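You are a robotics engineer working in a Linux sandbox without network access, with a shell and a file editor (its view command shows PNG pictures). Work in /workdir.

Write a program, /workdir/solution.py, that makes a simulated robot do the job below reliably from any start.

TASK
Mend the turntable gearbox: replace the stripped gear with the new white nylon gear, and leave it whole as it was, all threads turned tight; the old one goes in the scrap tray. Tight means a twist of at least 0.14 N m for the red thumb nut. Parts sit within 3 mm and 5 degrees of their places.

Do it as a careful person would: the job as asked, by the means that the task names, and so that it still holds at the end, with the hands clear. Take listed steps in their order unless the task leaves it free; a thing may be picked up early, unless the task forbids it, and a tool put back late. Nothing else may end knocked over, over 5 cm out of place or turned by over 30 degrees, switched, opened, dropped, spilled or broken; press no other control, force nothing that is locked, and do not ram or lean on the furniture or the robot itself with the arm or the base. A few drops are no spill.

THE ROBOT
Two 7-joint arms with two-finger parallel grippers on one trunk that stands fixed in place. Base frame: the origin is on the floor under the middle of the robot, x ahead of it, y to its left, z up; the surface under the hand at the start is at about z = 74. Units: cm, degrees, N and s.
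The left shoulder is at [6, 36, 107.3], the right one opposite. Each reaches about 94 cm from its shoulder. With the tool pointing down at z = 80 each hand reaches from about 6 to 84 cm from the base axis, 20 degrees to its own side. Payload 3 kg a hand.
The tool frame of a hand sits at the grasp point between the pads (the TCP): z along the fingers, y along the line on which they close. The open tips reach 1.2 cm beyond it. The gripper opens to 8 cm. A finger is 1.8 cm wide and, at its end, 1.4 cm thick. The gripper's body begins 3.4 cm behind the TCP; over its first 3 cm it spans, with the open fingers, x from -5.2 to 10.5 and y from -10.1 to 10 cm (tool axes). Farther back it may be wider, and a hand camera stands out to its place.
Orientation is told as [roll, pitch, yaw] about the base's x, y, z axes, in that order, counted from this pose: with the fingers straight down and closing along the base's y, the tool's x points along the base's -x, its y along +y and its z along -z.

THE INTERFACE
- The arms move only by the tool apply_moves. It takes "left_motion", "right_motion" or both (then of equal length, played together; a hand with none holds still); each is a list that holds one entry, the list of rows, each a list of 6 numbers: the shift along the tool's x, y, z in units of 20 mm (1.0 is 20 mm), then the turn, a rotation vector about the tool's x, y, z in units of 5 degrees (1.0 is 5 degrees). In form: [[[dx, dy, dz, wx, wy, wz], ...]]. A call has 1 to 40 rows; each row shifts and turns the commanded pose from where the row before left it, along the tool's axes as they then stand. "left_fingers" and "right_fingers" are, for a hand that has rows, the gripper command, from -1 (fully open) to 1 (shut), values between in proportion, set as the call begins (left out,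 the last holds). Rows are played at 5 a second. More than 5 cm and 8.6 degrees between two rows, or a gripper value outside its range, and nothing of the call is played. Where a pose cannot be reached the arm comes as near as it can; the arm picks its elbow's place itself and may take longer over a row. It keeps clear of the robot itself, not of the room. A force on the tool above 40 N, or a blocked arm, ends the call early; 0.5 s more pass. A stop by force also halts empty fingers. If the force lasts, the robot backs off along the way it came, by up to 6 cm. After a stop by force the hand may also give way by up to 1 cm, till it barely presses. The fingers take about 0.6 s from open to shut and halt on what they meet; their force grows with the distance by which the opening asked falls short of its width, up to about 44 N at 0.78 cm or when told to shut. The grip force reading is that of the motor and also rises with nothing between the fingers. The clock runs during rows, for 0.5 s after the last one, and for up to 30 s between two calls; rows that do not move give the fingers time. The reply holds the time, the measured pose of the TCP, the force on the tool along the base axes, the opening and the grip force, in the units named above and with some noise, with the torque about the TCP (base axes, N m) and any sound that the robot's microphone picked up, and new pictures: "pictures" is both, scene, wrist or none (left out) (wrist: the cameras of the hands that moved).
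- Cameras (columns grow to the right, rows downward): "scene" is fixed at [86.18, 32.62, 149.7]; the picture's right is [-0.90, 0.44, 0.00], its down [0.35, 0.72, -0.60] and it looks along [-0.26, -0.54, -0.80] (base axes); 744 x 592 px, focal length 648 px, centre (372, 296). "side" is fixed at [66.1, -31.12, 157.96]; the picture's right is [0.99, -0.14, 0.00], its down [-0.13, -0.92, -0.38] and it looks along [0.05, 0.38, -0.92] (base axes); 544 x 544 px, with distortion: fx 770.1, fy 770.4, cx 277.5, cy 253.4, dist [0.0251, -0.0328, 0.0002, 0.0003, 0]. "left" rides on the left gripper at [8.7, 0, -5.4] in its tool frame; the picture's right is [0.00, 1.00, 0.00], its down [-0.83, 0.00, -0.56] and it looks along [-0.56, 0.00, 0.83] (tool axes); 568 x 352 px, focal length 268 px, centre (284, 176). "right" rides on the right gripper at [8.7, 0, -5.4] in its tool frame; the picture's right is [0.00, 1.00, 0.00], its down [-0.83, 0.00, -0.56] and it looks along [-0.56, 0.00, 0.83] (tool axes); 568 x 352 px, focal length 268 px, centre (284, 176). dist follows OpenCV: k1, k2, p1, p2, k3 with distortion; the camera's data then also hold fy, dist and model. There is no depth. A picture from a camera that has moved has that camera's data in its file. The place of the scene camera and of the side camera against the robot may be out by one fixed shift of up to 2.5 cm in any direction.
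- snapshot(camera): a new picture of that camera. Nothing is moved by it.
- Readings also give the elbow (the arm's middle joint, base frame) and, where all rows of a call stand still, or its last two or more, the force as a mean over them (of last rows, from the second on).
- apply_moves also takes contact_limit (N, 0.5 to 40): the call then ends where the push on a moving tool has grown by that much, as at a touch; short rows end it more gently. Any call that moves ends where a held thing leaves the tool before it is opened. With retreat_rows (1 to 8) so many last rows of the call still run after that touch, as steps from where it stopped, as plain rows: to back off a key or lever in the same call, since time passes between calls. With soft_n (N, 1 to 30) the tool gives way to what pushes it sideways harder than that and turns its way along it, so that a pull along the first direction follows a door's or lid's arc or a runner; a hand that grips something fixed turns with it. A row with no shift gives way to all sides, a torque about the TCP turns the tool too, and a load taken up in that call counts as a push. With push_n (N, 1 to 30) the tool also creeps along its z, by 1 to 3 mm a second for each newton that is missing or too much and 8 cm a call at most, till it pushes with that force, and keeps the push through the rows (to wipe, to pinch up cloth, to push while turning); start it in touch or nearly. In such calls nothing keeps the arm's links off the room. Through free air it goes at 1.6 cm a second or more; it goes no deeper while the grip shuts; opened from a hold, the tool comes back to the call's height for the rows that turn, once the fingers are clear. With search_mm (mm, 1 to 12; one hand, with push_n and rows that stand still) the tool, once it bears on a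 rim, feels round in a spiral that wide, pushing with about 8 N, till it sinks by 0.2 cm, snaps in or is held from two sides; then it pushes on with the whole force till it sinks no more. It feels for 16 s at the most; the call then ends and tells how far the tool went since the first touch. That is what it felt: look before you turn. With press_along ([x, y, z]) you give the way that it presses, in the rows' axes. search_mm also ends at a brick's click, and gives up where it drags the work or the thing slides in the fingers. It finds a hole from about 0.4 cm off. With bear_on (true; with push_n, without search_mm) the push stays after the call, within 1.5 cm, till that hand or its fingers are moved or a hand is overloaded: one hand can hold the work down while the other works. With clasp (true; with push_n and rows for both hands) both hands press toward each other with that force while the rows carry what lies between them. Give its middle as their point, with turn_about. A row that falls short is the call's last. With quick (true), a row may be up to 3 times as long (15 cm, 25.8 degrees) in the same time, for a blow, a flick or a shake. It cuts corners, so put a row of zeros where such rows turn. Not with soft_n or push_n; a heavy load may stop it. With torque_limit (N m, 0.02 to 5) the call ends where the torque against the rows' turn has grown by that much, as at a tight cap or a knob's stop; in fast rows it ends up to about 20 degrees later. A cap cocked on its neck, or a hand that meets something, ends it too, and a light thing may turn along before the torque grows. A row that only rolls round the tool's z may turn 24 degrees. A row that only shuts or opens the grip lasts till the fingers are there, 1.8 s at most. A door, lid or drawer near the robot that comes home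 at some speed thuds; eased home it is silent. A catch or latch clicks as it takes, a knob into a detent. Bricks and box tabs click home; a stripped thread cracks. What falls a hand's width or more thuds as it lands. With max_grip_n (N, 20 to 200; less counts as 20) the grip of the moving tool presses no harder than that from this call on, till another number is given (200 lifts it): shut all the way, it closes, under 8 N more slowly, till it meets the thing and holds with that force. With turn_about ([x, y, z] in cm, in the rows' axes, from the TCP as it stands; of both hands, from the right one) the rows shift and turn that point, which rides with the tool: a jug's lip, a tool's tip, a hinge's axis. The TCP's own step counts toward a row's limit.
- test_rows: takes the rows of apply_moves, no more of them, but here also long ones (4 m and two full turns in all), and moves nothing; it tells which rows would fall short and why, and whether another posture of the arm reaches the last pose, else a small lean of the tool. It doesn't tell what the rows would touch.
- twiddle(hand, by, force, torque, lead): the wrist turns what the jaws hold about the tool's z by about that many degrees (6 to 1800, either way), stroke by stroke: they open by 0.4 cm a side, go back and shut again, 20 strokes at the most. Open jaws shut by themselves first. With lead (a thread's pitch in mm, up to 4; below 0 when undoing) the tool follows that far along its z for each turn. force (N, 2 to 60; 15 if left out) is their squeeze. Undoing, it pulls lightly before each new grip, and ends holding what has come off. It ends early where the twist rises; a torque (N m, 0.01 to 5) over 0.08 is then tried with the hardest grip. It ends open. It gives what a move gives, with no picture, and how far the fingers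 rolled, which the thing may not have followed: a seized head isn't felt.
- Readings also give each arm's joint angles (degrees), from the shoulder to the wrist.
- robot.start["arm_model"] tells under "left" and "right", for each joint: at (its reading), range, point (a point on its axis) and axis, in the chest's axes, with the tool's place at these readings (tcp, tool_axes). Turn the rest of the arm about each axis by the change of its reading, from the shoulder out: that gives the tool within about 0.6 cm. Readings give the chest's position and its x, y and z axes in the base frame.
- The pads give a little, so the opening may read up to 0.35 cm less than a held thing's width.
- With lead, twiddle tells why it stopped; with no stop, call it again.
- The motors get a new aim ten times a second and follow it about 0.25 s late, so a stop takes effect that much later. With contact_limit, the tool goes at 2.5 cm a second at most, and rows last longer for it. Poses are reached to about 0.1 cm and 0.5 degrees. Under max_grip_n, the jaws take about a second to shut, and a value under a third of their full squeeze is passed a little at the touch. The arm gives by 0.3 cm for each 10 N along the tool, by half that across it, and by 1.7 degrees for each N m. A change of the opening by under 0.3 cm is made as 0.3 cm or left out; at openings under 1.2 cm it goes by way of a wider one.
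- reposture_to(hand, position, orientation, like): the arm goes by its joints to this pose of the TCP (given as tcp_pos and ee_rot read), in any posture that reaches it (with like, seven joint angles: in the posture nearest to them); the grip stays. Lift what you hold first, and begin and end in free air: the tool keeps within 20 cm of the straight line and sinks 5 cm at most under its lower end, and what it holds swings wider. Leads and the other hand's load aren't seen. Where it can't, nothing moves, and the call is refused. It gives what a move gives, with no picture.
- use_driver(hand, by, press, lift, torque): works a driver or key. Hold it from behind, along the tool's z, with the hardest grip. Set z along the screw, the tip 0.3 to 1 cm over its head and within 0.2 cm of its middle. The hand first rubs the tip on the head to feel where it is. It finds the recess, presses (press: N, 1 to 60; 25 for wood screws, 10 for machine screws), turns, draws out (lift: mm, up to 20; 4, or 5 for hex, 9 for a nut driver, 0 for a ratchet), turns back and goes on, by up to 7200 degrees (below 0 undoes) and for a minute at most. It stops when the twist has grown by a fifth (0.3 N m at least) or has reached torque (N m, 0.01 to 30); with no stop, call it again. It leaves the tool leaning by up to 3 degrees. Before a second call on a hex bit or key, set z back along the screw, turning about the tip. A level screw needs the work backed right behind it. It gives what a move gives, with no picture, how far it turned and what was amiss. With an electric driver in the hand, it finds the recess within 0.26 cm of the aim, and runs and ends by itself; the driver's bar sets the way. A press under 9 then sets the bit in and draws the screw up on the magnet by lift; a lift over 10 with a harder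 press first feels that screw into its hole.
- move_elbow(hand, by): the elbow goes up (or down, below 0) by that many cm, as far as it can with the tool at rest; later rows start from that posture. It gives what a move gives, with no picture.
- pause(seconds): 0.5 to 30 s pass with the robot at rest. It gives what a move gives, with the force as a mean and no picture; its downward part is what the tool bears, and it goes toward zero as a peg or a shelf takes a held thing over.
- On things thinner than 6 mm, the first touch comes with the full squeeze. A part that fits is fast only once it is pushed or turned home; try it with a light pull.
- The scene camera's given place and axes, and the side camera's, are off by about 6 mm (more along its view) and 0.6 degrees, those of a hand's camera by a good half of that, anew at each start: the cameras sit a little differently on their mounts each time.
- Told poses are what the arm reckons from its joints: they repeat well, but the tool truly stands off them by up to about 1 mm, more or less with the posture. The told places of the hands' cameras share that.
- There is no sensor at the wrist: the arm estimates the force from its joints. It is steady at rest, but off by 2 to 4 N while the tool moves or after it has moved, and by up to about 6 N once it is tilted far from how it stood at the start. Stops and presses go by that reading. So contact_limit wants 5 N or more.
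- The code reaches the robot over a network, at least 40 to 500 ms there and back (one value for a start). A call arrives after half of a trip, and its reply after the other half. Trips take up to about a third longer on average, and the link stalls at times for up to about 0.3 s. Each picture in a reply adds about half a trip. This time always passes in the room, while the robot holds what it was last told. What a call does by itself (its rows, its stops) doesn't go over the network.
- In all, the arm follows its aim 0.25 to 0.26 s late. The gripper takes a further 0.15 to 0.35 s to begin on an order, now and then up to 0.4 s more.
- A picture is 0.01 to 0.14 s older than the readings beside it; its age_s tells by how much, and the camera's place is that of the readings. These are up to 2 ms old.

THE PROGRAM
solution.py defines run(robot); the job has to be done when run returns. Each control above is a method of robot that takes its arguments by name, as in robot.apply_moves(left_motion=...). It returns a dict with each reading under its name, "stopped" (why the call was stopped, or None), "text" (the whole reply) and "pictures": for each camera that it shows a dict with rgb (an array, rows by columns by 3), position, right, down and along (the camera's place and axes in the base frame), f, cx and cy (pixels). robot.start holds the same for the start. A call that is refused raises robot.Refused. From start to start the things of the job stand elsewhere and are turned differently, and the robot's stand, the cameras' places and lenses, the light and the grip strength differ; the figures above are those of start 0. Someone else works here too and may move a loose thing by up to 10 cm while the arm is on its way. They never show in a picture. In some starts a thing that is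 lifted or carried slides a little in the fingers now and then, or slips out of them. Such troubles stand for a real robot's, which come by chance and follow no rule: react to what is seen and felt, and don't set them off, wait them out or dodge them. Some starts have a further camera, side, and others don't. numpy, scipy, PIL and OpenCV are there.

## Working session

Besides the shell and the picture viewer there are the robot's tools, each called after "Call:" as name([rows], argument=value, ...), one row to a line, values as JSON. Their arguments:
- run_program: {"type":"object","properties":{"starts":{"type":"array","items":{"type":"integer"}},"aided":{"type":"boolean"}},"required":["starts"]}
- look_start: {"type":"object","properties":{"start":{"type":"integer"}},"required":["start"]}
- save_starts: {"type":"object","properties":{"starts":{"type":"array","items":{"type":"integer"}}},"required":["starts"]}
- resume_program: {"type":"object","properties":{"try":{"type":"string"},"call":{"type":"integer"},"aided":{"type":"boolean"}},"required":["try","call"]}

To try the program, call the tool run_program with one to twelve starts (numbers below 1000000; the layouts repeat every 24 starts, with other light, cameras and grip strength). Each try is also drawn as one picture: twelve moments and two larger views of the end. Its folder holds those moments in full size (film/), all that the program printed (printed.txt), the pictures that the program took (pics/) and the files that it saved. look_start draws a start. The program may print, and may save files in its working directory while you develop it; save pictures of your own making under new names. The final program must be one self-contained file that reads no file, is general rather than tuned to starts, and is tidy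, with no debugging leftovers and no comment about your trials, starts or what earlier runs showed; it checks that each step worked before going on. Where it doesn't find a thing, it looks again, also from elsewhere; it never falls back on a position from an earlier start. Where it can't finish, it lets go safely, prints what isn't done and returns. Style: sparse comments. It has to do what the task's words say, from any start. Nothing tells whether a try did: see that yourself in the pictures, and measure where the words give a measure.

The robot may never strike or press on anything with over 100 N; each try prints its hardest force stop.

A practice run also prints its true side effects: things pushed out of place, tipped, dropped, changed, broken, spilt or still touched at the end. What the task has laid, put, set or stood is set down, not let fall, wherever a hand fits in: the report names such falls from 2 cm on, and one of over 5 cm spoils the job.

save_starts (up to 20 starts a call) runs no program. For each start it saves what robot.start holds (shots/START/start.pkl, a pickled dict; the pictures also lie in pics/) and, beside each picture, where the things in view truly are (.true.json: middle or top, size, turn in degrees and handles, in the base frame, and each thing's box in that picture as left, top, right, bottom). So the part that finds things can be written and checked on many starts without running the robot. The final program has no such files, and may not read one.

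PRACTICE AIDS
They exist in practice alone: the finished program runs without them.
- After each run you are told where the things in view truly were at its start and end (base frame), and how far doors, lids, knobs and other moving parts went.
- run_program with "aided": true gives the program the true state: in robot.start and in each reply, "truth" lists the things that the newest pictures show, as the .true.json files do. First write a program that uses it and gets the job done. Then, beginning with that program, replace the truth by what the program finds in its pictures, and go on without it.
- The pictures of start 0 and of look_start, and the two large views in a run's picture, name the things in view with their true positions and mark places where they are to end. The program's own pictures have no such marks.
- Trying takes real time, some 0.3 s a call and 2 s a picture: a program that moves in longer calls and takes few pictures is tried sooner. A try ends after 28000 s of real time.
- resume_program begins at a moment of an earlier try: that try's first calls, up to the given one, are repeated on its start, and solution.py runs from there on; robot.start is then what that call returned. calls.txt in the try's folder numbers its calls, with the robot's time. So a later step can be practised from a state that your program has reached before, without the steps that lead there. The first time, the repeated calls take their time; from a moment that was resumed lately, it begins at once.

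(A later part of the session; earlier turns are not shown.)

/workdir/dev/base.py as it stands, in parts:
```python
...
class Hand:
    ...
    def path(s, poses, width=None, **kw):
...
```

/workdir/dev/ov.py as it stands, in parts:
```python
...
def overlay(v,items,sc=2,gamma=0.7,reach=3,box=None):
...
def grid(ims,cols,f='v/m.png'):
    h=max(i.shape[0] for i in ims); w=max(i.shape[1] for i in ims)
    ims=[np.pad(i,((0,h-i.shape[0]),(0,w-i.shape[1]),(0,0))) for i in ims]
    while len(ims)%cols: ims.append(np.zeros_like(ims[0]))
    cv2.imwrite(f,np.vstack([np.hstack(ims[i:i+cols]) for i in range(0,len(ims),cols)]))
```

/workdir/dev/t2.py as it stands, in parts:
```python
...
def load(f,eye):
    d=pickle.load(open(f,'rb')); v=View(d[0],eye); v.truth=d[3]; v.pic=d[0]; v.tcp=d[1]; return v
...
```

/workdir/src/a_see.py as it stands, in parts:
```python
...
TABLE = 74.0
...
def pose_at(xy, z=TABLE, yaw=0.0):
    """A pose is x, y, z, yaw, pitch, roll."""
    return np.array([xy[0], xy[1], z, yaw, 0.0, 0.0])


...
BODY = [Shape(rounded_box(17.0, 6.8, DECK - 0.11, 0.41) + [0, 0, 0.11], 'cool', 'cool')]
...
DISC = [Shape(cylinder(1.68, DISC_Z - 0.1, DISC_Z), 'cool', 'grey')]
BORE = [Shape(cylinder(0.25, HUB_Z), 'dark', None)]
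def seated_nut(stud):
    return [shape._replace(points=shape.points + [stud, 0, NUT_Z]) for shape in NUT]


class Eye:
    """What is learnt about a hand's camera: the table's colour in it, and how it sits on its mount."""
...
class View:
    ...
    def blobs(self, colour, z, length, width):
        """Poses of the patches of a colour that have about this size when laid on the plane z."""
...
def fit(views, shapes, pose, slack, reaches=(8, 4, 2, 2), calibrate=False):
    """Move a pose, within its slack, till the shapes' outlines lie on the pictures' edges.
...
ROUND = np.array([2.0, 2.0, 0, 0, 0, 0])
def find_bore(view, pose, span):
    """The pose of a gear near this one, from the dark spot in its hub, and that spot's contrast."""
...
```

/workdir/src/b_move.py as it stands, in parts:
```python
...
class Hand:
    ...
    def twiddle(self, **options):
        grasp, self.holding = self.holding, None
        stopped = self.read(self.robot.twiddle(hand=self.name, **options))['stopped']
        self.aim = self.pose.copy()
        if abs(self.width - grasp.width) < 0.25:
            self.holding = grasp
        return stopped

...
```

```bash
cd /workdir; sed -n '/> put_nut_on -7/,$p' runs/018_start3/log.txt | grep -v "fingers=" | cut -c1-170 | head -150
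```

```text
> put_nut_on -7.20
  > bring first nut right
    > approach left [ 59.66 -12.4   74.    65.39   0.     0.  ] 75.50 3.60 [arr,arr]
    < approach [1.76,[ 59.66 -12.4   75.5   47.94  -0.     0.  ]] 
    > approach right [ 59.66 -12.4   74.    65.39   0.     0.  ] 75.50 3.60 [arr,arr]
    < approach [0.07,[ 59.66 -12.4   75.5   61.24  -0.     0.  ]] 
  > pick right first nut
    > sight right first nut
      > approach right [ 59.66 -12.4   74.    65.39   0.     0.  ] 75.50 3.60 [arr,arr]
      < approach [0.07,[ 59.66 -12.4   75.5   61.24  -0.     0.  ]] 
      #272 642 l  [63.99, 3.54, 85.6] [0.6, 0.1, -122.1] F [0.0, 1.4, 1.6] w 6.44 0.0  
      #273 647 l  [47.98, 34.13, 97.83] [-0.1, -0.2, -20.0] F [-0.7, 2.4, 1.2] w 6.44 0.0  
      #276 PIC 32 right cover(63.5, 2.8, 79.8, 58.0, 0)
      > identify first nut [view]
      < identify [ 59.67 -12.41  74.    15.4    0.     0.  ] 
    < sight [ 59.67 -12.41  75.5   61.24  -0.     0.  ] 
    #277 654 r  [59.67, -12.41, 85.46] [0.0, 0.2, 61.3] F [-0.8, -2.0, -1.2] w 3.62 0.0  
    #278 658 r  [59.67, -12.34, 77.67] [0.0, 0.2, 61.3] F [0.1, -0.3, 0.8] w 3.62 0.1 contact_limit=10.00 
    #280 PIC 33 right 
    > identify first nut [view]
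    < identify [ 59.67 -12.44  74.    62.85   0.     0.  ] 
    #281 662 r  [59.68, -12.39, 75.72] [0.0, 0.2, 61.3] F [-1.4, 0.6, -0.5] w 3.62 0.1 contact_limit=10.00 
    #282 663 r  [59.69, -12.4, 75.4] [0.0, 0.2, 61.3] F [0.0, 0.2, -1.0] w 3.62 0.1  
    #283 664 r  [59.68, -12.4, 75.53] [0.0, 0.2, 61.3] F [-0.9, -1.0, 0.7] w 3.62 0.1  
  < pick [ 59.67 -12.41  74.    15.4    0.     0.  ] 
  > start_nut right -7.20
    > locate right
      #285 669 r  [59.66, -12.42, 85.49] [0.0, 0.0, 61.2] F [-2.0, -0.8, -1.3] w 2.06 29.1  
      #286 672 r  [63.53, 2.9, 86.0] [-0.3, -0.3, 58.1] F [-0.7, -0.7, 0.2] w 2.06 29.0  
      #288 PIC 34 right nut(63.5, 3.0, 85.3, -132.0, 0)
      fit [63.55  2.79 74.   58.18  0.    0.  ] 0.88
      fit [63.54  2.79 74.   58.19  0.    0.  ] 0.92
    < locate view case [63.54  2.79 58.19]
    #289 680 r  [59.73, -3.29, 85.46] [-0.1, 0.2, -163.9] F [0.4, -1.3, -1.7] w 2.06 28.6  
    #290 682 r  [59.73, -3.32, 83.1] [-0.1, 0.2, -164.0] F [-1.2, -1.8, 0.0] w 2.06 28.7 contact_limit=10.00 
    #291 683 r  [59.73, -3.35, 82.82] [0.0, 0.2, -164.0] F [-1.0, -0.4, -0.8] w 2.06 28.8  
    #292 684 r  [59.72, -3.34, 82.82] [-0.1, 0.2, -163.5] F [-0.7, -0.9, -0.3] w 2.06 28.9  
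    #293 686 r  [59.73, -3.33, 82.83] [-0.1, 0.2, -163.5] F [0.2, -1.7, -1.3] w 2.06 28.5  
    #294 688 r  [59.73, -3.36, 82.23] [0.0, 0.1, -163.5] F [-0.8, 0.0, -0.6] w 2.06 28.1 contact_limit=6.00 stopped in row 7 (right hand): the force on the tool changed b
    #295 690 r  [59.73, -3.36, 82.23] [0.0, 0.2, -163.5] F [0.0, -0.1, -1.0] w 2.06 27.6 contact_limit=6.00 stopped in row 5 (right hand): the force on the tool changed b
    #296 691 r  [59.73, -3.36, 82.23] [0.0, 0.2, -163.5] F [-0.9, -1.0, 2.1] w 2.06 27.9  
    #297 697 r  [59.85, -3.38, 82.16] [-0.1, 0.2, -44.2] F [3.0, 0.7, -0.9] w 2.06 28.6  
    #298 699 r  [59.72, -3.36, 82.17] [-0.3, 0.2, -44.2] F [2.9, 2.4, -8.4] w 2.06 28.5  
    #299 700 r  [59.71, -3.36, 82.17] [-0.2, 0.2, -43.9] F [1.0, -0.3, -4.6] w 2.06 28.8  
  < start_nut [59.75 -3.33] 
  #301 705 r  [59.77, -3.31, 82.22] [0.0, -0.3, -163.5] F [-1.0, -0.8, -0.9] w 3.57 0.1  
  #303 711 r  [59.65, -3.42, 82.19] [0.3, 0.1, 64.8] F [-2.2, 0.5, -0.8] w 2.12 18.1 torque_limit=0.10 stopped in row 8 (right hand): the torque grew by the amount asked;
  #305 714 r  [59.73, -3.24, 82.13] [0.2, 0.0, -163.3] F [-0.8, -0.1, 0.6] w 3.6 0.0  
  #307 725 r  [59.67, -3.43, 82.12] [0.1, 0.0, 96.3] F [-2.3, -2.9, 0.7] w 2.06 47.1 torque_limit=0.22 
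  #309 728 r  [59.77, -3.33, 82.07] [-0.2, -0.1, -163.2] F [0.8, -1.1, -0.7] w 3.57 0.0  
  #311 733 r  [59.66, -3.35, 82.07] [-0.2, -0.1, 103.5] F [-0.4, -1.3, -1.2] w 2.09 17.8 torque_limit=0.10 stopped in row 6 (right hand): the torque grew by the amount as
  #313 736 r  [59.81, -3.36, 82.07] [0.0, -0.3, -163.5] F [-0.3, -1.7, -0.7] w 3.6 0.2  
  #315 740 r  [59.84, -3.32, 82.01] [0.1, -0.2, -172.2] F [-0.5, -0.1, -1.3] w 2.06 46.5 torque_limit=0.22 stopped in row 4 (right hand): the torque grew by the amount as
  #316 741 r  [59.84, -3.32, 82.01] [0.1, -0.2, -175.1] F [0.4, -0.1, -1.6] w 2.06 46.8  
  #318 744 r  [59.86, -3.27, 84.02] [0.0, -0.2, -175.1] F [1.0, -2.0, -1.9] w 3.57 0.1  
> put_nut_on 7.20
  > bring second nut left
    > approach left [ 58.32  16.6   74.   166.86   0.     0.  ] 75.50 3.60 [arr,arr]
    < approach [0.02,[ 58.32  16.6   75.5  -12.85  -0.     0.  ]] 
    > approach right [ 58.32  16.6   74.   166.86   0.     0.  ] 75.50 3.60 [arr,arr]
    < approach [0.23,[58.32 16.6  75.5  -7.35 -0.    0.  ]] 
  > pick left second nut
    > sight left second nut
      > approach left [ 58.32  16.6   74.   166.86   0.     0.  ] 75.50 3.60 [arr,arr]
      < approach [0.02,[ 58.32  16.6   75.5  -12.85  -0.     0.  ]] 
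      #319 746 r  [59.83, -3.37, 85.49] [0.0, -0.2, -175.2] F [-0.9, 0.1, -2.6] w 3.57 0.0  
      #320 753 r  [47.94, -34.01, 97.94] [0.1, -0.2, 20.2] F [2.0, -0.3, -1.0] w 3.57 0.1  
      #323 PIC 35 left case(62.0, 3.7, 77.4, 58.0, 0) white(63.6, 3.1, 78.4, -82.0, 0) cover(63.4, 2.8, 79.8, 58.0, 0) nut(59.6, -3.3, 81.3, 151.0, 0)
      > identify second nut [view]
      < identify [ 58.3   16.61  74.   167.02   0.     0.  ] 
    < sight [ 58.3   16.61  75.5  -12.85  -0.     0.  ] 
    #324 759 l  [58.32, 16.69, 85.38] [0.2, -0.2, -12.8] F [-1.3, 1.3, 1.4] w 3.6 0.1  
    #325 763 l  [58.25, 16.64, 77.5] [0.2, -0.1, -12.8] F [0.1, 0.2, 1.7] w 3.6 0.1 contact_limit=10.00 
    #327 PIC 36 left 
    > identify second nut [view]
    < identify [ 58.35  16.62  74.   166.62   0.     0.  ] 
    #328 767 l  [58.28, 16.63, 75.59] [0.2, -0.1, -12.8] F [-0.9, -0.3, 2.7] w 3.6 0.0 contact_limit=10.00 
    #329 768 l  [58.3, 16.61, 75.35] [0.2, -0.2, -12.8] F [-2.6, 1.4, 2.4] w 3.6 0.1  
    #330 770 l  [58.32, 16.73, 75.43] [-0.3, -0.1, -12.8] F [-1.4, -0.4, 1.1] w 3.6 0.0  
    #331 771 l  [58.34, 16.56, 75.44] [-0.3, -0.1, -12.8] F [-2.4, 1.7, 2.4] w 3.6 0.0  
    #332 773 l  [58.29, 16.62, 75.5] [0.2, -0.2, -12.8] F [-1.7, 1.8, 1.4] w 3.6 0.1  
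  < pick [ 58.3   16.61  74.   167.02   0.     0.  ] 
  > start_nut left 7.20
    > locate left
      #334 777 l  [58.27, 16.59, 85.53] [0.2, 0.2, -12.8] F [-1.1, 1.2, 1.5] w 2.09 27.5  
      #335 782 l  [63.52, 2.78, 85.88] [-0.1, 0.1, -121.7] F [-1.2, 2.7, 2.5] w 2.09 27.0  
      #337 PIC 37 left nut(63.5, 2.7, 85.2, -178.0, 1)
      fit [63.47  2.91 74.   57.35  0.    0.  ] 0.49
      fit [62.75  1.8  74.   57.36  0.    0.  ] 0.45
      > survey
        #338 790 l  [58.02, 31.97, 99.96] [0.2, -0.1, -0.3] F [-1.2, 1.8, 0.4] w 2.09 27.3  
        #340 PIC 38 left nut(58.1, 31.9, 99.3, -56.0, 1)
        #341 795 l  [72.02, 21.92, 99.94] [0.3, -0.1, -0.4] F [-2.1, 2.2, 1.4] w 2.06 26.6  
        #343 PIC 39 left nut(72.1, 21.9, 99.0, -56.0, 3)
        #344 799 l  [58.02, 17.98, 99.91] [0.3, -0.1, -0.4] F [0.3, -0.3, 2.5] w 2.06 26.8  
        #346 PIC 40 left nut(58.1, 18.0, 98.9, -56.0, 3)
        #347 804 l  [57.95, 3.98, 99.85] [0.3, -0.1, -0.4] F [-1.4, 0.6, 0.7] w 2.06 26.8  
        #349 PIC 41 left nut(58.1, 4.0, 98.9, -56.0, 3)
        #350 810 l  [48.07, 33.98, 98.0] [0.4, 0.2, -19.9] F [-1.8, 1.5, 1.7] w 2.06 26.5  
        #351 812 r  [58.01, -31.98, 99.98] [0.2, 0.0, 0.2] F [-2.2, -0.1, -1.3] w 3.57 0.1  
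        #353 PIC 42 right nut(48.2, 34.0, 97.0, -75.0, 3)
        #354 817 r  [71.95, -22.02, 99.93] [0.2, 0.0, 0.2] F [0.5, -2.1, -1.1] w 3.57 0.1  
        #356 PIC 43 right 
        #357 821 r  [58.0, -18.0, 99.92] [0.2, -0.1, 0.2] F [-0.4, -0.2, -1.7] w 3.57 0.0  
        #359 PIC 44 right nut(48.2, 33.9, 97.0, -75.0, 3)
        #360 826 r  [58.0, -4.03, 99.97] [0.0, 0.1, 0.1] F [-0.1, -1.1, 0.2] w 3.57 0.1  
        #362 PIC 45 right nut(48.2, 34.0, 97.0, -75.0, 3)
        > map_table
        < map_table  case [63.41  2.83 57.46] tray [ 71.91 -16.4  158.95] loose {}
      #363 832 r  [48.0, -34.04, 97.98] [0.1, 0.1, 19.9] F [-0.4, 1.4, -1.7] w 3.57 0.1  
      #364 837 l  [63.35, 2.8, 85.85] [0.0, 0.1, -122.4] F [-0.7, 2.0, 1.3] w 2.06 26.4  
      #366 PIC 46 left nut(63.3, 2.7, 84.9, -178.0, 3)
      fit [63.44  2.86 74.   57.34  0.    0.  ] 0.52
      fit [62.94  2.07 74.   57.37  0.    0.  ] 0.64
      #367 840 l  [62.88, 2.11, 85.88] [0.0, 0.2, -122.9] F [-0.2, 2.7, 0.9] w 2.06 26.9  
      #369 PIC 47 left nut(62.8, 2.0, 84.9, -178.0, 3)
      fit [62.95  2.07 74.   57.31  0.    0.  ] 0.58
      fit [62.95  2.07 74.   57.31  0.    0.  ] 0.58
    < locate view case [62.95  2.07 57.31]
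    #370 850 l  [66.79, 8.16, 85.41] [0.2, 0.0, 50.2] F [-0.8, 1.5, 2.8] w 2.06 26.3  
    #371 852 l  [66.81, 8.14, 83.03] [0.2, 0.0, 50.4] F [-0.1, 0.3, 1.4] w 2.06 26.3 contact_limit=10.00 
    #372 853 l  [66.79, 8.17, 82.68] [0.2, 0.0, 50.4] F [-0.9, 1.4, 1.6] w 2.06 27.2  
    #373 854 l  [66.79, 8.12, 82.79] [0.2, 0.0, 50.4] F [-0.7, 0.0, 1.7] w 2.06 26.7  
    #374 856 l  [66.86, 8.12, 82.79] [-0.2, -0.2, 50.4] F [-1.6, 0.4, 1.1] w 2.06 27.0  
    #375 858 l  [66.89, 8.12, 82.62] [-0.2, -0.2, 50.4] F [-1.3, 0.4, 1.2] w 2.06 26.9 contact_limit=6.00 stopped in row 6 (left hand): the force on the tool changed by a
    #376 860 l  [66.89, 8.11, 82.62] [-0.2, -0.2, 50.4] F [-1.4, 0.5, 1.2] w 2.06 26.9 contact_limit=6.00 stopped in row 4 (left hand): the force on the tool changed by a
    #377 861 l  [66.9, 8.11, 82.62] [-0.2, -0.2, 50.4] F [-1.6, 0.5, 2.9] w 2.06 26.0  
    #378 867 l  [66.85, 8.15, 82.53] [-0.3, -0.4, 170.6] F [-1.1, 0.1, 2.4] w 2.06 26.4  
    #379 868 l  [66.86, 8.15, 83.0] [-0.3, -0.4, 170.2] F [-1.3, 0.6, 0.6] w 2.06 26.2  
    > locate left
      #380 870 l  [66.85, 8.14, 85.56] [-0.3, -0.4, 170.2] F [0.1, 1.6, 1.1] w 2.06 27.3  
      #381 874 l  [62.95, 2.06, 86.07] [0.0, -0.1, -122.8] F [-1.1, 0.5, 0.1] w 2.06 26.9  
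      #383 PIC 48 left nut(62.9, 2.0, 85.1, -178.0, 3)
      fit [62.68  1.69 74.   57.21  0.    0.  ] 0.55
      fit [62.68  1.68 74.   57.22  0.    0.  ] 0.56
    < locate view case [62.68  1.68 57.22]
    #384 883 l  [66.55, 7.7, 85.6] [-0.1, 0.0, 49.6] F [-0.7, -0.1, 1.5] w 2.06 26.1  
    #385 885 l  [66.55, 7.71, 83.18] [-0.1, 0.0, 49.5] F [-1.5, 1.1, 1.4] w 2.06 26.4 contact_limit=10.00 
    #386 886 l  [66.54, 7.7, 82.9] [-0.1, 0.0, 49.5] F [-0.3, 0.3, 1.6] w 2.06 26.3  
    #387 888 l  [66.59, 7.73, 82.82] [-0.1, 0.0, 50.0] F [0.3, 1.6, 2.4] w 2.06 25.7  
    #388 891 l  [66.57, 7.68, 82.0] [-0.2, 0.0, 50.0] F [-2.9, -0.4, 6.5] w 2.06 26.0 contact_limit=6.00 
    #389 892 l  [66.56, 7.68, 82.0] [-0.3, -0.1, 50.0] F [-1.3, -1.2, 7.7] w 2.06 26.1  
    #390 897 l  [66.36, 7.76, 81.99] [-0.3, -0.2, 170.2] F [-11.4, 5.3, 11.9] w 2.06 25.6  
    #391 900 l  [66.51, 7.73, 82.5] [-0.1, -0.1, 170.2] F [0.2, 2.6, -0.1] w 2.06 25.7  
    > locate left
      #392 902 l  [66.55, 7.77, 85.64] [-0.1, -0.2, 170.3] F [-1.2, 1.0, 0.3] w 2.06 26.2  
      #393 905 l  [62.7, 1.71, 86.17] [-0.1, -0.1, -123.0] F [-0.9, 1.3, 0.5] w 2.06 26.5  
      #395 PIC 49 left case(62.2, 3.8, 77.4, 56.0, 0) white(63.8, 3.0, 78.4, -83.0, 0) cover(63.6, 2.7, 79.8, 56.0, 0) nut(59.7, -3.2, 81.3, 150.0, 0) nut(62.7, 1.6, 85.1
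      fit [62.55  1.22 74.   56.14  0.    0.  ] 0.57
      fit [62.56  1.22 74.   56.12  0.    0.  ] 0.57
```

```bash
cd /workdir; cat dev/t2.py dev/ov.py; ls runs/018_start3 | head -20; sed -n '/> bring new gear/,$p' runs/018_start0/log.txt | cut -c1-190; sed -n 312,318p runs/018_start3/calls.txt | cut -c1-300
```

```text
import sys,pickle,time; sys.path.insert(0,'src')
from a_see import *
np.set_printoptions(precision=2,suppress=True,linewidth=200)
def load(f,eye):
    d=pickle.load(open(f,'rb')); v=View(d[0],eye); v.truth=d[3]; v.pic=d[0]; v.tcp=d[1]; return v
def T(v,n): return [x for x in v.truth if x['name']==n and 'centre' in x]
if __name__=='__main__':
  for st in range(12):
    for h in 'rl':
        eye=Eye(); t0=time.time()
        v=load(f'runs/011_start{st}/{h}o.pkl',eye)
        c=T(v,'gearbox cover')[0]; tc=np.array([*c['centre'][:2],c['yaw']])
        r=[fit([v],[BODY],p,FLAT,(12,6,3,2)) for p in v.blobs('blue',76,(14,25),(5,14))]
        p,s=max(r,key=lambda x:x[1]); p[3]=wrap(p[3],tc[2],180)
        out='%d %s case n=%d %s %.2f 2nd %.2f'%(st,h,len(r),p[[0,1,3]]-tc,s,sorted([0]+[x[1] for x in r])[-2])
        vs=[load(f'runs/011_start{st}/{h}v{k}.pkl',eye) for k in range(5)]
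        p,s=fit(vs,[BODY]+SEATED_NUTS,p,FLAT,(20,12,6,3,2,2),True)
        out+=' cal %s %.2f mount %s'%(p[[0,1,3]]-tc,s,eye.mount)
        e=np.array([fit([w],[BODY],p,FLAT,(4,2,2))[0]-p for w in vs])[:,[0,1,3]]
        e2=np.array([fit([w],SEATED_NUTS,p,FLAT,(4,2,2))[0]-p for w in vs])[:,[0,1,3]]
        print(out,'body',np.abs(e).max(0),'nuts',np.abs(e2).max(0),'%.1fs'%(time.time()-t0))
import cv2,numpy as np
def overlay(v,items,sc=2,gamma=0.7,reach=3,box=None):
    im=(255*(v.pic['rgb'][:,:,::-1]/255.)**gamma).astype(np.uint8)
    im=cv2.resize(im,None,fx=sc,fy=sc,interpolation=cv2.INTER_CUBIC)
    P=lambda p:tuple(np.round(((p+.5)*sc-.5)*16).astype(int).tolist())
    for sh,pose in items:
        _,px,n=v.outline(sh,pose)
        for p in px:
            if np.abs(p).max()<2000: cv2.circle(im,P(p),16,(0,255,0),-1,cv2.LINE_AA,4)
        if reach:
            _,q,n,_=v.edges(sh,pose,reach)
            for p in q: cv2.circle(im,P(p),16,(255,0,255),-1,cv2.LINE_AA,4)
    if box is not None:
        x,y,w,h=[int(a*sc) for a in box]
        im=cv2.copyMakeBorder(im,h,h,w,w,cv2.BORDER_CONSTANT)[max(0,y+h-h//2):y+h+h//2,max(0,x+w-w//2):x+w+w//2]
    return im
def grid(ims,cols,f='v/m.png'):
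    h=max(i.shape[0] for i in ims); w=max(i.shape[1] for i in ims)
    ims=[np.pad(i,((0,h-i.shape[0]),(0,w-i.shape[1]),(0,0))) for i in ims]
    while len(ims)%cols: ims.append(np.zeros_like(ims[0]))
    cv2.imwrite(f,np.vstack([np.hstack(ims[i:i+cols]) for i in range(0,len(ims),cols)]))
calls.txt
film
film.png
log.txt
p001.pkl
p002.pkl
p003.pkl
p004.pkl
p005.pkl
p006.pkl
p007.pkl
p008.pkl
p009.pkl
p010.pkl
p011.pkl
p012.pkl
p013.pkl
p014.pkl
p015.pkl
p016.pkl
> bring new gear right
  > approach left [76.88 10.6  74.    1.68  0.    0.  ] 76.15 2.80 [arr,arr]
  < approach [6.99,[76.88 10.6  76.15 70.28 -0.    0.  ]] 
  > approach right [76.88 10.6  74.    1.68  0.    0.  ] 76.15 2.80 [arr,arr]
  < approach [11.45,[ 76.88  10.6   76.15  55.82 -23.22   0.  ]] 
  > pick left new gear
    > sight left new gear
      > approach left [76.88 10.6  74.    1.68  0.    0.  ] 76.15 2.80 [arr,arr]
      < approach [6.99,[76.88 10.6  76.15 70.28 -0.    0.  ]] 
      #199 417 r  [47.73, -33.88, 98.06] [-0.3, 0.0, 20.0] F [1.8, -0.2, -0.3] w 3.56 0.0  
      #200 422 l  [76.86, 10.6, 85.61] [0.2, 0.1, 70.3] F [-0.4, -0.6, -0.3] w 2.82 0.0 fingers=0.30 
      #202 PIC 31 left 
      > identify new gear [view]
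    TROUBLE sight the new gear is not where it was
> finish
  #203 424 l  [76.84, 10.6, 85.59] [0.1, 0.1, 70.3] F [-0.1, -0.2, -0.4] w 2.82 0.2  
  #204 424 r  [47.72, -33.85, 98.04] [-0.3, 0.0, 20.0] F [2.6, 1.3, -0.1] w 3.56 0.2  
  #205 429 l  [47.96, 33.96, 98.03] [-0.3, -0.1, -19.8] F [0.0, 0.6, -0.6] w 2.82 0.1  
312 734.4 s apply_moves
313 736.3 s apply_moves
314 737.8 s apply_moves
315 739.9 s apply_moves
316 741.2 s apply_moves
317 742.5 s apply_moves
318 744.2 s apply_moves
```

```bash
cd /workdir; cat > dev/t8.py <<'E'
import sys; sys.path.insert(0,'dev')
from t2 import *; from ov import *
def eye_of(run,hand):
    import re
    l=[x for x in open(run+'/log.txt') if 'mounts' in x][-1]
    m=re.findall(r'\[([^\]]*)\]',l.split('mounts')[1])
    e=Eye(); e.mount=np.array(m[hand=='r'].split(),float)
    load(run+('/p001.pkl' if hand=='l' else '/p005.pkl'),e)
    return e
if __name__=='__main__':
    e=eye_of('runs/018_start3','l'); v=load('runs/018_start3/p037.pkl',e)
    a=overlay(v,[(s,pose_at((63.5,2.8),yaw=58)) for s in BODY+seated_nut(-7.2)])
    e=eye_of('runs/018_start0','l'); v=load('runs/018_start0/p031.pkl',e)
    b=overlay(v,[(s,pose_at((76.8,10.8))) for s in DISC+BORE])
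    print(list(v.blobs('grey', TABLE + 0.6, (1, 16), (1, 15))))
    grid([a,b],1)
E
python dev/t8.py
```

```text
[array([119.2 ,  25.14,  74.  , 159.83,   0.  ,   0.  ]), array([ 54.54,  45.73,  74.  , 100.96,   0.  ,   0.  ]), array([ 88.91,   9.11,  74.  , 165.79,   0.  ,   0.  ]), array([ 76.89,  10.65,  74.  , 160.15,   0.  ,   0.  ])]
```

View /workdir/v/m.png

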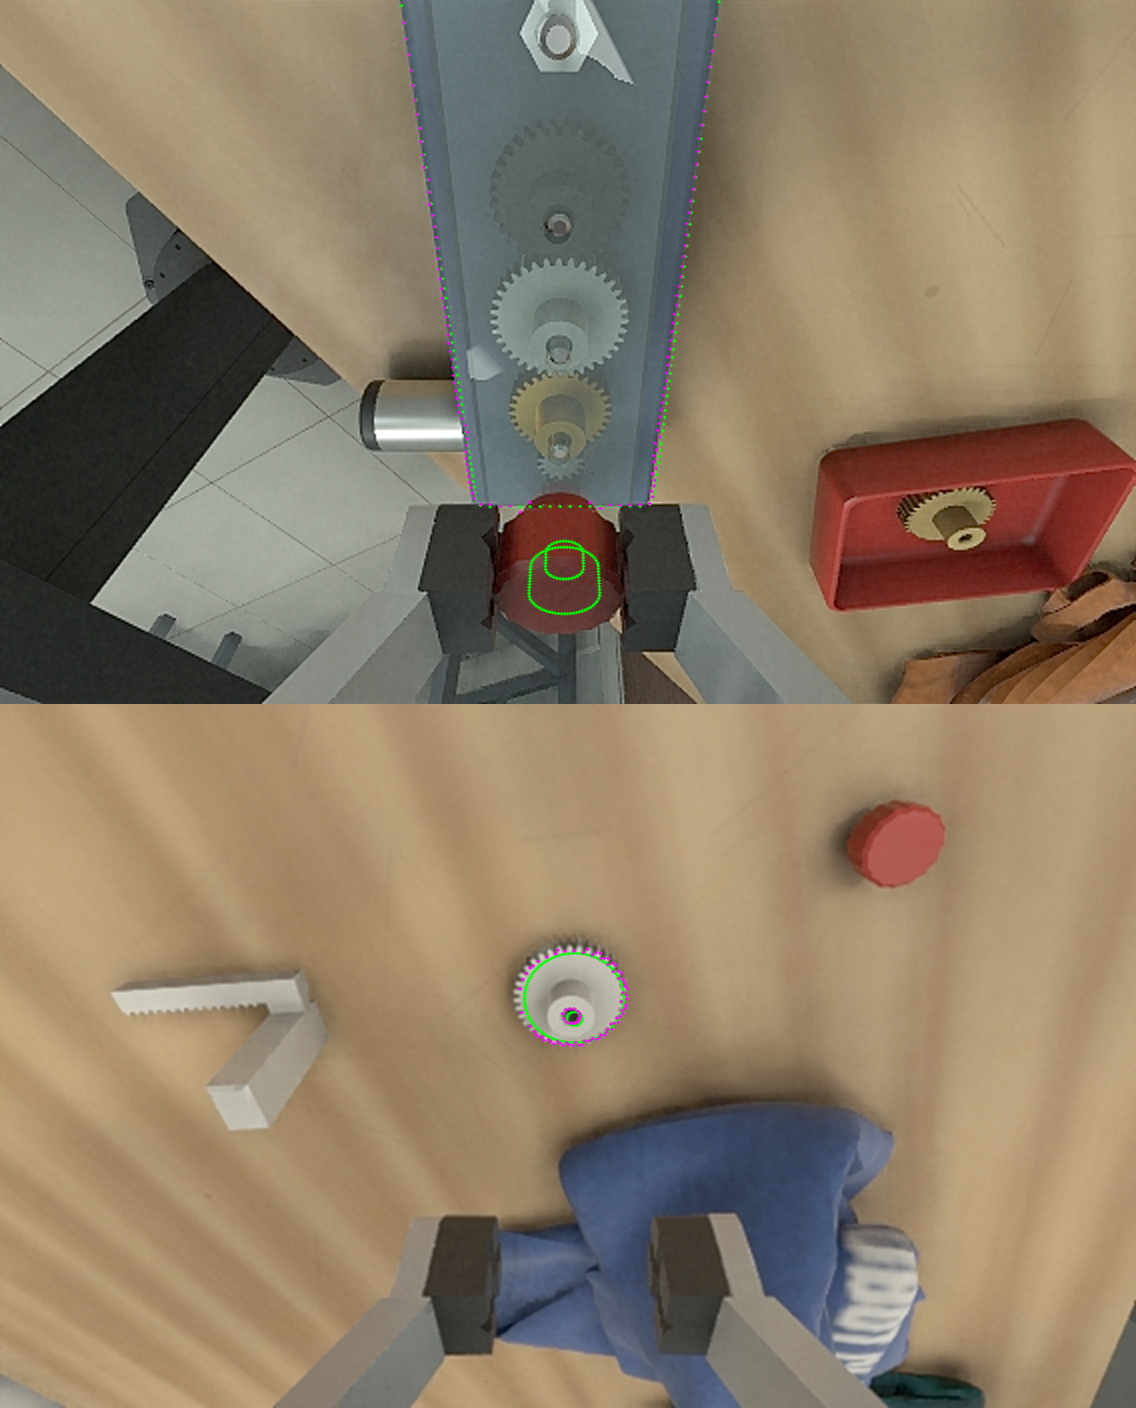

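```bash
cd /workdir; cat > dev/t9.py <<'E'
import sys,glob,warnings; sys.path.insert(0,'dev')
from t8 import *
warnings.simplefilter('ignore')
e=eye_of('runs/018_start0','l'); v=load('runs/018_start0/p031.pkl',e)
for guess in v.blobs('grey', TABLE + 0.6, (2.8, 6), (2.5, 5)):
    disc, score = fit([v], DISC, guess, ROUND)
    pose, contrast = find_bore(v, disc, 0.5)
    print(guess,disc,score,pose,contrast)
print(T(v,'white nylon gear'))
E
python dev/t9.py; grep -n "white" runs/018_start*/log.txt | cut -c1-160 | head -40; grep -A1 "> identify new gear" runs/018_start3/log.txt | grep "<"
```

```text
[119.2   25.14  74.   159.83   0.     0.  ] [119.45  24.98  74.   159.83   0.     0.  ] 0.9230769230769231 [118.95  24.48  74.   159.83   0.     0.  ] nan
[ 76.89  10.65  74.   160.15   0.     0.  ] [ 76.81  10.73  74.   160.15   0.     0.  ] 0.32323232323232326 [ 76.87  10.67  74.   160.15   0.     0.  ] 0.77158064
[{'name': 'white nylon gear', 'centre': [76.8, 10.8, 75.0], 'size': [3.5, 3.5, 2.0], 'yaw': -8.0, 'tilt': 0, 'foot_top_z': [74.0, 76.0]}]
runs/018_start0/log.txt:5:    #4 PIC 1 left case(79.3, -4.3, 77.4, 3.0, 0) white(76.8, 10.8, 75.0, -8.0, 0) cover(79.4, -6.1, 79.8, 3.0, 0) nut(72.2, -6.5, 80.9
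runs/018_start1/log.txt:5:    #4 PIC 1 left case(66.6, -4.0, 77.4, -15.0, 0) white(78.6, 9.5, 75.0, 0.0, 0) cover(66.1, -5.8, 79.8, -15.0, 0) nut(59.2, -3.9, 80
runs/018_start1/log.txt:238:    #182 PIC 23 left white(62.1, 12.7, 75.0, -39.0, 0)
runs/018_start1/log.txt:321:  #240 PIC 29 right white(62.2, 12.6, 75.0, -38.0, 0)
runs/018_start1/log.txt:327:    #244 PIC 30 right white(66.2, -5.7, 84.9, -116.0, 0)
runs/018_start1/log.txt:352:    #262 PIC 31 left white(66.4, -5.8, 78.4, -115.0, 0) cover(66.9, -6.0, 85.5, -14.0, 0)
runs/018_start3/log.txt:5:    #4 PIC 1 left case(62.1, 3.8, 77.4, 58.0, 0) white(77.9, 7.6, 75.0, 14.0, 0) cover(63.7, 2.8, 79.8, 58.0, 0) nut(59.9, -3.3, 80.9,
runs/018_start3/log.txt:242:    #186 PIC 23 left white(74.7, -2.9, 75.0, -21.0, 0)
runs/018_start3/log.txt:318:  #237 PIC 29 right white(74.6, -3.0, 75.0, -21.0, 1)
runs/018_start3/log.txt:324:    #241 PIC 30 right white(63.5, 2.7, 84.9, -86.0, 1)
runs/018_start3/log.txt:349:    #259 PIC 31 left white(63.7, 3.1, 78.4, -81.0, 0) cover(63.0, 2.0, 85.6, 58.0, 0)
runs/018_start3/log.txt:445:      #323 PIC 35 left case(62.0, 3.7, 77.4, 58.0, 0) white(63.6, 3.1, 78.4, -82.0, 0) cover(63.4, 2.8, 79.8, 58.0, 0) nut(59.6, -3.
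runs/018_start3/log.txt:526:      #395 PIC 49 left case(62.2, 3.8, 77.4, 56.0, 0) white(63.8, 3.0, 78.4, -83.0, 0) cover(63.6, 2.7, 79.8, 56.0, 0) nut(59.7, -3.
runs/018_start3/log.txt:544:      #410 PIC 50 left case(62.2, 3.7, 77.4, 56.0, 0) white(63.9, 3.0, 78.4, -84.0, 0) cover(63.7, 2.7, 79.8, 56.0, 0) nut(62.6, 1.1
  < identify [77.67  7.64 74.   -4.96  0.    0.  ] 
    < identify [77.67  7.64 74.   -4.96  0.    0.  ] 
      < identify [77.84  7.48 74.    3.93  0.    0.  ] 
      < identify [74.62 -3.03 74.   -1.22  0.    0.  ] 
    < identify [74.68 -3.02 74.   -1.34  0.    0.  ] 
```

```bash
cd /workdir; cat > solution.py <<'E'
import numpy as np
def run(robot):
    def mv(rows,**k):
        r=robot.apply_moves(right_motion=[rows],**k)
        print(r['right_tcp_pos'],r['right_ee_rot'],'F',r['right_force'],'T',r['right_torque'],r['right_grip_width'],r['right_grasp_force'],(r['stopped'] or '')[:20])
        return r
    Z=[0]*6
    print(robot.start['right_torque'], 'arm_model' in robot.start)
    mv([Z]*3)
    for i in range(8): mv([[0,0,0,0,0,.5]]*2+[Z]*2)
    print('limit .22')
    for i in range(4): mv([[0,0,0,0,0,.5]]*16,torque_limit=.22)
    print('limit .15 back')
    for i in range(3): mv([[0,0,0,0,0,-.5]]*16,torque_limit=.15)
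    print('twiddle')
    for i in range(4):
        r=robot.twiddle(hand='right',by=1800,force=25,torque=0.2,lead=1)
        print(r['time_s'],r['right_tcp_pos'],r['right_ee_rot'],r['stopped'],[l for l in r['text'].split('\n') if not l.startswith(('left','right','chest','time','stops'))])
E
```

```text
(no output)
```

Call:
resume_program(try="018_start3", call=314)

```text
start 3: the program ran to its end; ended at 939 s after 20 calls; force stops 0; side effects: none; picture: runs/019_start3/film.png
truly, at the start (base frame, cm): gearbox case middle [62.1, 3.8, 77.4], turned 58.0 degrees; brass gear middle [62.1, 0.3, 78.4], turned 58.0 degrees; white nylon gear middle [77.9, 7.6, 75.0], turned 14.0 degrees; black gear middle [65.6, 6.0, 78.4], turned 58.0 degrees; gearbox cover middle [63.7, 2.8, 79.8], turned 58.0 degrees; red thumb nut middle [59.9, -3.3, 80.9], turned 58.0 degrees; red thumb nut middle [67.5, 9.0, 80.9], turned 58.0 degrees; stripped gear middle [63.8, 3.1, 78.4], turned 58.0 degrees; scrap tray top [71.8, -16.4, 74.4], turned -21.0 degrees; orange t-shirt middle [76.5, -36.5, 76.6], its own corners (two of the hem, then the upper outer ends) [[77.9, -26.6, 74.2], [70.8, -41.6, 74.2], [73.5, -42.6, 75.6], [82.7, -31.9, 74.1]], the middle of its top edge [74.1, -48.8, 74.8], 20% lying open; scrap tray middle [71.8, -16.4, 75.4], turned -21.0 degrees; blue t-shirt middle [74.5, 28.4, 76.6], its own corners (two of the hem, then the upper outer ends) [[65.7, 33.1, 74.2], [77.3, 21.3, 74.2], [79.2, 23.5, 75.6], [72.3, 35.8, 74.1]], the middle of its top edge [85.2, 22.0, 74.8], 20% lying open
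truly, at the end (base frame, cm): gearbox case middle [62.0, 3.7, 77.4], turned 58.0 degrees; brass gear middle [62.0, 0.2, 78.4], turned 58.0 degrees; white nylon gear middle [63.7, 3.0, 78.4], turned -81.0 degrees; black gear middle [65.5, 5.8, 78.4], turned 58.0 degrees; gearbox cover middle [63.6, 2.7, 79.8], turned 58.0 degrees; red thumb nut middle [59.7, -3.4, 80.9], turned -12.0 degrees; red thumb nut middle [58.4, 16.5, 74.8], turned -68.0 degrees; stripped gear middle [72.0, -16.4, 75.4], turned -28.0 degrees; scrap tray top [71.8, -16.4, 74.4], turned -21.0 degrees; scrap tray middle [71.8, -16.4, 75.4], turned -21.0 degrees; rack jaw middle [88.5, 7.5, 76.5], turned 165.0 degrees; blue t-shirt middle [74.5, 28.4, 76.6], its own corners (two of the hem, then the upper outer ends) [[65.7, 33.1, 74.2], [77.3, 21.3, 74.2], [79.2, 23.5, 75.6], [72.3, 35.8, 74.1]], the middle of its top edge [85.2, 22.0, 74.8], 20% lying open; orange t-shirt middle [76.5, -36.5, 76.6], its own corners (two of the hem, then the upper outer ends) [[77.9, -26.6, 74.2], [70.8, -41.6, 74.2], [73.5, -42.6, 75.6], [82.7, -31.9, 74.1]], the middle of its top edge [74.1, -48.8, 74.8], 20% lying open; folded teal t-shirt middle [73.4, 53.1, 77.1], turned -89.0 degrees; folded teal t-shirt middle [73.7, 52.3, 75.0], turned -91.0 degrees
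[0.09, -0.02, -0.1] True
[59.83, -3.32, 82.02] [0.0, -0.2, -163.8] F [-0.3, 0.1, -0.1] T [0.08, -0.03, -0.1] 2.06 46.6 
[59.83, -3.33, 82.02] [0.0, -0.2, -168.7] F [0.1, -0.7, -0.2] T [0.22, 0.02, -0.02] 2.06 46.8 
[59.83, -3.34, 82.02] [0.1, -0.2, -173.6] F [-0.4, -1.7, 0.6] T [0.14, -0.14, 0.01] 2.06 47.2 
[59.83, -3.35, 82.02] [0.1, -0.2, -178.9] F [1.1, -1.1, -0.5] T [0.16, 0.18, 0.02] 2.06 46.8 
[59.82, -3.34, 82.02] [0.0, -0.1, 176.2] F [2.1, -0.3, -0.8] T [-0.05, 0.01, 0.1] 2.06 47.1 
[59.82, -3.35, 82.02] [0.1, -0.1, 171.3] F [3.8, -0.3, -0.7] T [-0.05, 0.16, 0.03] 2.06 47.0 
[59.82, -3.36, 82.01] [0.1, -0.2, 166.3] F [2.8, 0.8, -0.4] T [-0.2, 0.06, 0.0] 2.06 47.5 
[59.81, -3.38, 82.01] [0.1, -0.2, 161.2] F [1.5, -0.4, 0.2] T [-0.01, 0.12, 0.03] 2.06 47.0 
[59.81, -3.39, 82.01] [0.2, -0.2, 156.1] F [3.7, -1.1, -0.5] T [0.07, 0.15, -0.24] 2.06 47.8 
limit .22
[59.81, -3.43, 82.01] [0.2, -0.3, 151.7] F [1.4, -1.7, 0.5] T [0.23, 0.02, 0.03] 2.06 47.3 stopped in row 3 (ri
[59.71, -3.47, 82.0] [0.2, -0.3, 111.6] F [-2.4, -3.4, 0.7] T [-0.25, 0.05, 0.0] 2.06 46.5 
[59.63, -3.49, 82.0] [0.3, 0.1, 71.6] F [-3.2, -2.9, 0.1] T [0.2, 0.14, 0.09] 2.06 47.1 
[59.57, -3.42, 81.99] [0.2, 0.4, 31.7] F [-7.8, -3.3, 3.7] T [0.03, 0.08, -0.06] 2.06 47.8 
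limit .15 back
[59.68, -3.47, 82.0] [0.3, 0.3, 71.6] F [-4.9, -3.2, 0.7] T [0.06, 0.2, -0.08] 2.06 46.9 
[59.76, -3.48, 82.0] [0.3, 0.2, 111.5] F [-2.4, -4.1, 0.6] T [0.14, -0.17, 0.16] 2.06 47.3 
[59.76, -3.48, 82.0] [0.3, 0.2, 112.5] F [0.1, -2.2, -2.0] T [0.03, 0.09, 0.23] 2.06 47.4 stopped in row 2 (ri
twiddle
843.5 [59.77, -3.38, 81.77] [-0.6, 0.3, -97.8] None ['fingers rolled: 1110.0', 'strokes: 7']
891.9 [59.74, -3.47, 81.78] [0.3, -0.3, 62.5] the twist at the wrist rose to the torque asked for ['fingers rolled: 428.0', 'strokes: 5', 'stopped: the twist at the wrist rose to the torque asked for']
926.4 [59.7, -3.54, 81.77] [0.2, -0.5, 69.9] the twist at the wrist rose to the torque asked for ['fingers rolled: 168.0', 'strokes: 5', 'stopped: the twist at the wrist rose to the torque asked for']
939.0 [59.67, -3.57, 81.78] [0.0, -0.7, 64.5] the twist at the wrist rose to the torque asked for ['fingers rolled: 1.0', 'strokes: 2', 'stopped: the twist at the wrist rose to the torque asked for']
```

```bash
cd /workdir; cat > solution.py <<'E'
import numpy as np
def run(robot):
    def mv(rows,q=0,**k):
        r=robot.apply_moves(right_motion=[rows],**k)
        if not q: print(r['right_tcp_pos'],r['right_ee_rot'][2],'Tz',r['right_torque'][2],r['right_grasp_force'],(r['stopped'] or '')[:20])
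        return r
    Z=[0]*6
    def tz(n=12,s=.5):
        t=[robot.pause(seconds=s)['right_torque'][2] for i in range(n)]
        print('  mean %.3f sd %.3f'%(np.mean(t),np.std(t)),t[:12])
    def tz2(n=12):
        t=[mv([Z],1)['right_torque'][2] for i in range(n)]
        print('  rows mean %.3f sd %.3f'%(np.mean(t),np.std(t)))
    tz(); tz(8,3)
    mv([[0,0,0,0,0,.5]]*16); tz()
    mv([[0,0,0,0,0,-.5]]*16); tz()
    for k in range(8):
        mv([Z],1,right_fingers=1,max_grip_n=20)
        r=mv([[0,0,.033/12,0,0,4]]*12); tz(6)
        mv([Z],1,right_fingers=.1)
        mv([[0,0,0,0,0,-4]]*12,1)
    mv([Z],1,right_fingers=1,max_grip_n=40); tz()
    for k in range(4):
        mv([[0,0,0,0,0,.5]]*4); tz()
    tz(4,3)
    mv([Z],1,right_fingers=.1); tz()
E
```

```text
(no output)
```

Call:
resume_program(try="018_start3", call=314)

```text
start 3: the program ran to its end; ended at 1106 s after 208 calls; force stops 3, the hardest at 40 N; side effects: none; picture: runs/020_start3/film.png
truly, at the start (base frame, cm): gearbox case middle [62.1, 3.8, 77.4], turned 58.0 degrees; brass gear middle [62.1, 0.3, 78.4], turned 58.0 degrees; white nylon gear middle [77.9, 7.6, 75.0], turned 14.0 degrees; black gear middle [65.6, 6.0, 78.4], turned 58.0 degrees; gearbox cover middle [63.7, 2.8, 79.8], turned 58.0 degrees; red thumb nut middle [59.9, -3.3, 80.9], turned 58.0 degrees; red thumb nut middle [67.5, 9.0, 80.9], turned 58.0 degrees; stripped gear middle [63.8, 3.1, 78.4], turned 58.0 degrees; scrap tray top [71.8, -16.4, 74.4], turned -21.0 degrees; orange t-shirt middle [76.5, -36.5, 76.6], its own corners (two of the hem, then the upper outer ends) [[77.9, -26.6, 74.2], [70.8, -41.6, 74.2], [73.5, -42.6, 75.6], [82.7, -31.9, 74.1]], the middle of its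 top edge [74.1, -48.8, 74.8], 20% lying open; scrap tray middle [71.8, -16.4, 75.4], turned -21.0 degrees; blue t-shirt middle [74.5, 28.4, 76.6], its own corners (two of the hem, then the upper outer ends) [[65.7, 33.1, 74.2], [77.3, 21.3, 74.2], [79.2, 23.5, 75.6], [72.3, 35.8, 74.1]], the middle of its top edge [85.2, 22.0, 74.8], 20% lying open
truly, at the end (base frame, cm): gearbox case middle [62.8, 3.2, 77.4], turned 47.0 degrees; brass gear middle [62.1, -0.2, 78.4], turned 47.0 degrees; white nylon gear middle [64.3, 2.2, 78.4], turned -92.0 degrees; black gear middle [66.7, 4.6, 78.4], turned 47.0 degrees; gearbox cover middle [64.1, 2.0, 79.8], turned 46.0 degrees; red thumb nut middle [59.2, -3.3, 80.9], turned -36.0 degrees; red thumb nut middle [58.4, 16.5, 74.8], turned -68.0 degrees; stripped gear middle [72.0, -16.4, 75.4], turned -28.0 degrees; scrap tray top [71.8, -16.4, 74.4], turned -21.0 degrees; scrap tray middle [71.8, -16.4, 75.4], turned -21.0 degrees; rack jaw middle [88.5, 7.5, 76.5], turned 165.0 degrees; blue t-shirt middle [74.5, 28.4, 76.6], its own corners (two of the hem, then the upper outer ends) [[65.7, 33.1, 74.2], [77.3, 21.3, 74.2], [79.2, 23.5, 75.6], [72.3, 35.8, 74.1]], the middle of its top edge [85.2, 22.0, 74.8], 20% lying open; folded teal t-shirt middle [73.4, 53.1, 77.1], turned -89.0 degrees; orange t-shirt middle [76.5, -36.5, 76.6], its own corners (two of the hem, then the upper outer ends) [[77.9, -26.6, 74.2], [70.8, -41.6, 74.2], [73.5, -42.6, 75.6], [82.7, -31.9, 74.1]], the middle of its top edge [74.1, -48.8, 74.8], 20% lying open; folded teal t-shirt middle [73.7, 52.3, 75.0], turned -91.0 degrees
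  mean -0.099 sd 0.003 [-0.1, -0.1, -0.1, -0.1, -0.1, -0.1, -0.1, -0.1, -0.1, -0.1, -0.09, -0.1]
  mean -0.103 sd 0.004 [-0.1, -0.1, -0.11, -0.1, -0.1, -0.1, -0.11, -0.1]
[59.83, -3.43, 82.02] 156.3 Tz 0.05 47.0 
  mean 0.035 sd 0.005 [0.04, 0.03, 0.03, 0.03, 0.04, 0.04, 0.03, 0.03, 0.04, 0.04, 0.04, 0.03]
[59.82, -3.28, 82.02] -163.7 Tz -0.02 46.8 
  mean -0.016 sd 0.005 [-0.01, -0.02, -0.02, -0.01, -0.02, -0.02, -0.01, -0.01, -0.01, -0.02, -0.02, -0.02]
[59.6, -3.24, 81.95] -43.9 Tz -0.05 20.2 
  mean 0.022 sd 0.007 [0.01, 0.02, 0.02, 0.03, 0.03, 0.02]
[59.63, -3.27, 81.83] -43.9 Tz -0.11 16.8 
  mean -0.092 sd 0.004 [-0.09, -0.09, -0.09, -0.09, -0.09, -0.1]
[59.67, -3.31, 81.72] -43.9 Tz 0.01 17.3 
  mean -0.008 sd 0.007 [-0.01, -0.02, -0.01, 0.0, -0.01, 0.0]
[59.67, -3.33, 81.56] -43.8 Tz -0.01 18.5 
  mean -0.028 sd 0.009 [-0.04, -0.03, -0.03, -0.01, -0.03, -0.03]
[59.69, -3.35, 81.47] -43.9 Tz -0.01 17.1 
  mean -0.008 sd 0.012 [0.0, 0.01, -0.01, -0.03, -0.01, -0.01]
[59.74, -3.37, 81.37] -43.9 Tz -0.09 16.6 
  mean -0.070 sd 0.010 [-0.08, -0.08, -0.06, -0.08, -0.06, -0.06]
[59.66, -3.33, 81.36] 13.8 Tz 0.03 17.2 stopped in row 11 (r
  mean 0.083 sd 0.066 [0.2, 0.05, 0.14, 0.02, 0.07, 0.02]
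[59.55, -3.13, 81.34] -173.9 Tz -0.05 17.1 stopped in row 5 (ri
  mean -0.108 sd 0.027 [-0.05, -0.13, -0.11, -0.12, -0.12, -0.12]
  mean 0.050 sd 0.094 [0.11, 0.12, 0.04, -0.01, 0.13, -0.08, -0.09, 0.02, -0.05, 0.07, 0.1, 0.24]
[59.39, -2.98, 81.33] -97.2 Tz 0.31 37.1 
  mean -0.019 sd 0.100 [0.08, 0.13, -0.01, -0.06, 0.01, 0.0, 0.12, -0.23, -0.11, 0.03, -0.1, -0.09]
[59.4, -2.97, 81.33] -107.4 Tz 0.19 36.6 
  mean -0.147 sd 0.076 [-0.13, 0.05, -0.23, -0.14, -0.22, -0.16, -0.21, -0.21, -0.19, -0.16, -0.08, -0.09]
[59.3, -2.87, 81.32] -117.1 Tz 0.2 35.5 
  mean 0.050 sd 0.113 [0.04, -0.14, 0.17, 0.24, 0.05, -0.11, 0.03, 0.02, -0.05, 0.03, 0.21, 0.11]
[59.41, -2.96, 81.33] -127.5 Tz 0.07 35.3 
  mean -0.088 sd 0.089 [-0.03, -0.08, -0.24, -0.12, -0.11, -0.13, 0.07, 0.05, -0.05, -0.08, -0.23, -0.11]
  mean -0.223 sd 0.086 [-0.18, -0.19, -0.37, -0.15]
  mean -0.007 sd 0.004 [-0.01, -0.01, -0.01, 0.0, -0.01, -0.01, -0.01, -0.01, 0.0, 0.0, -0.01, -0.01]
```

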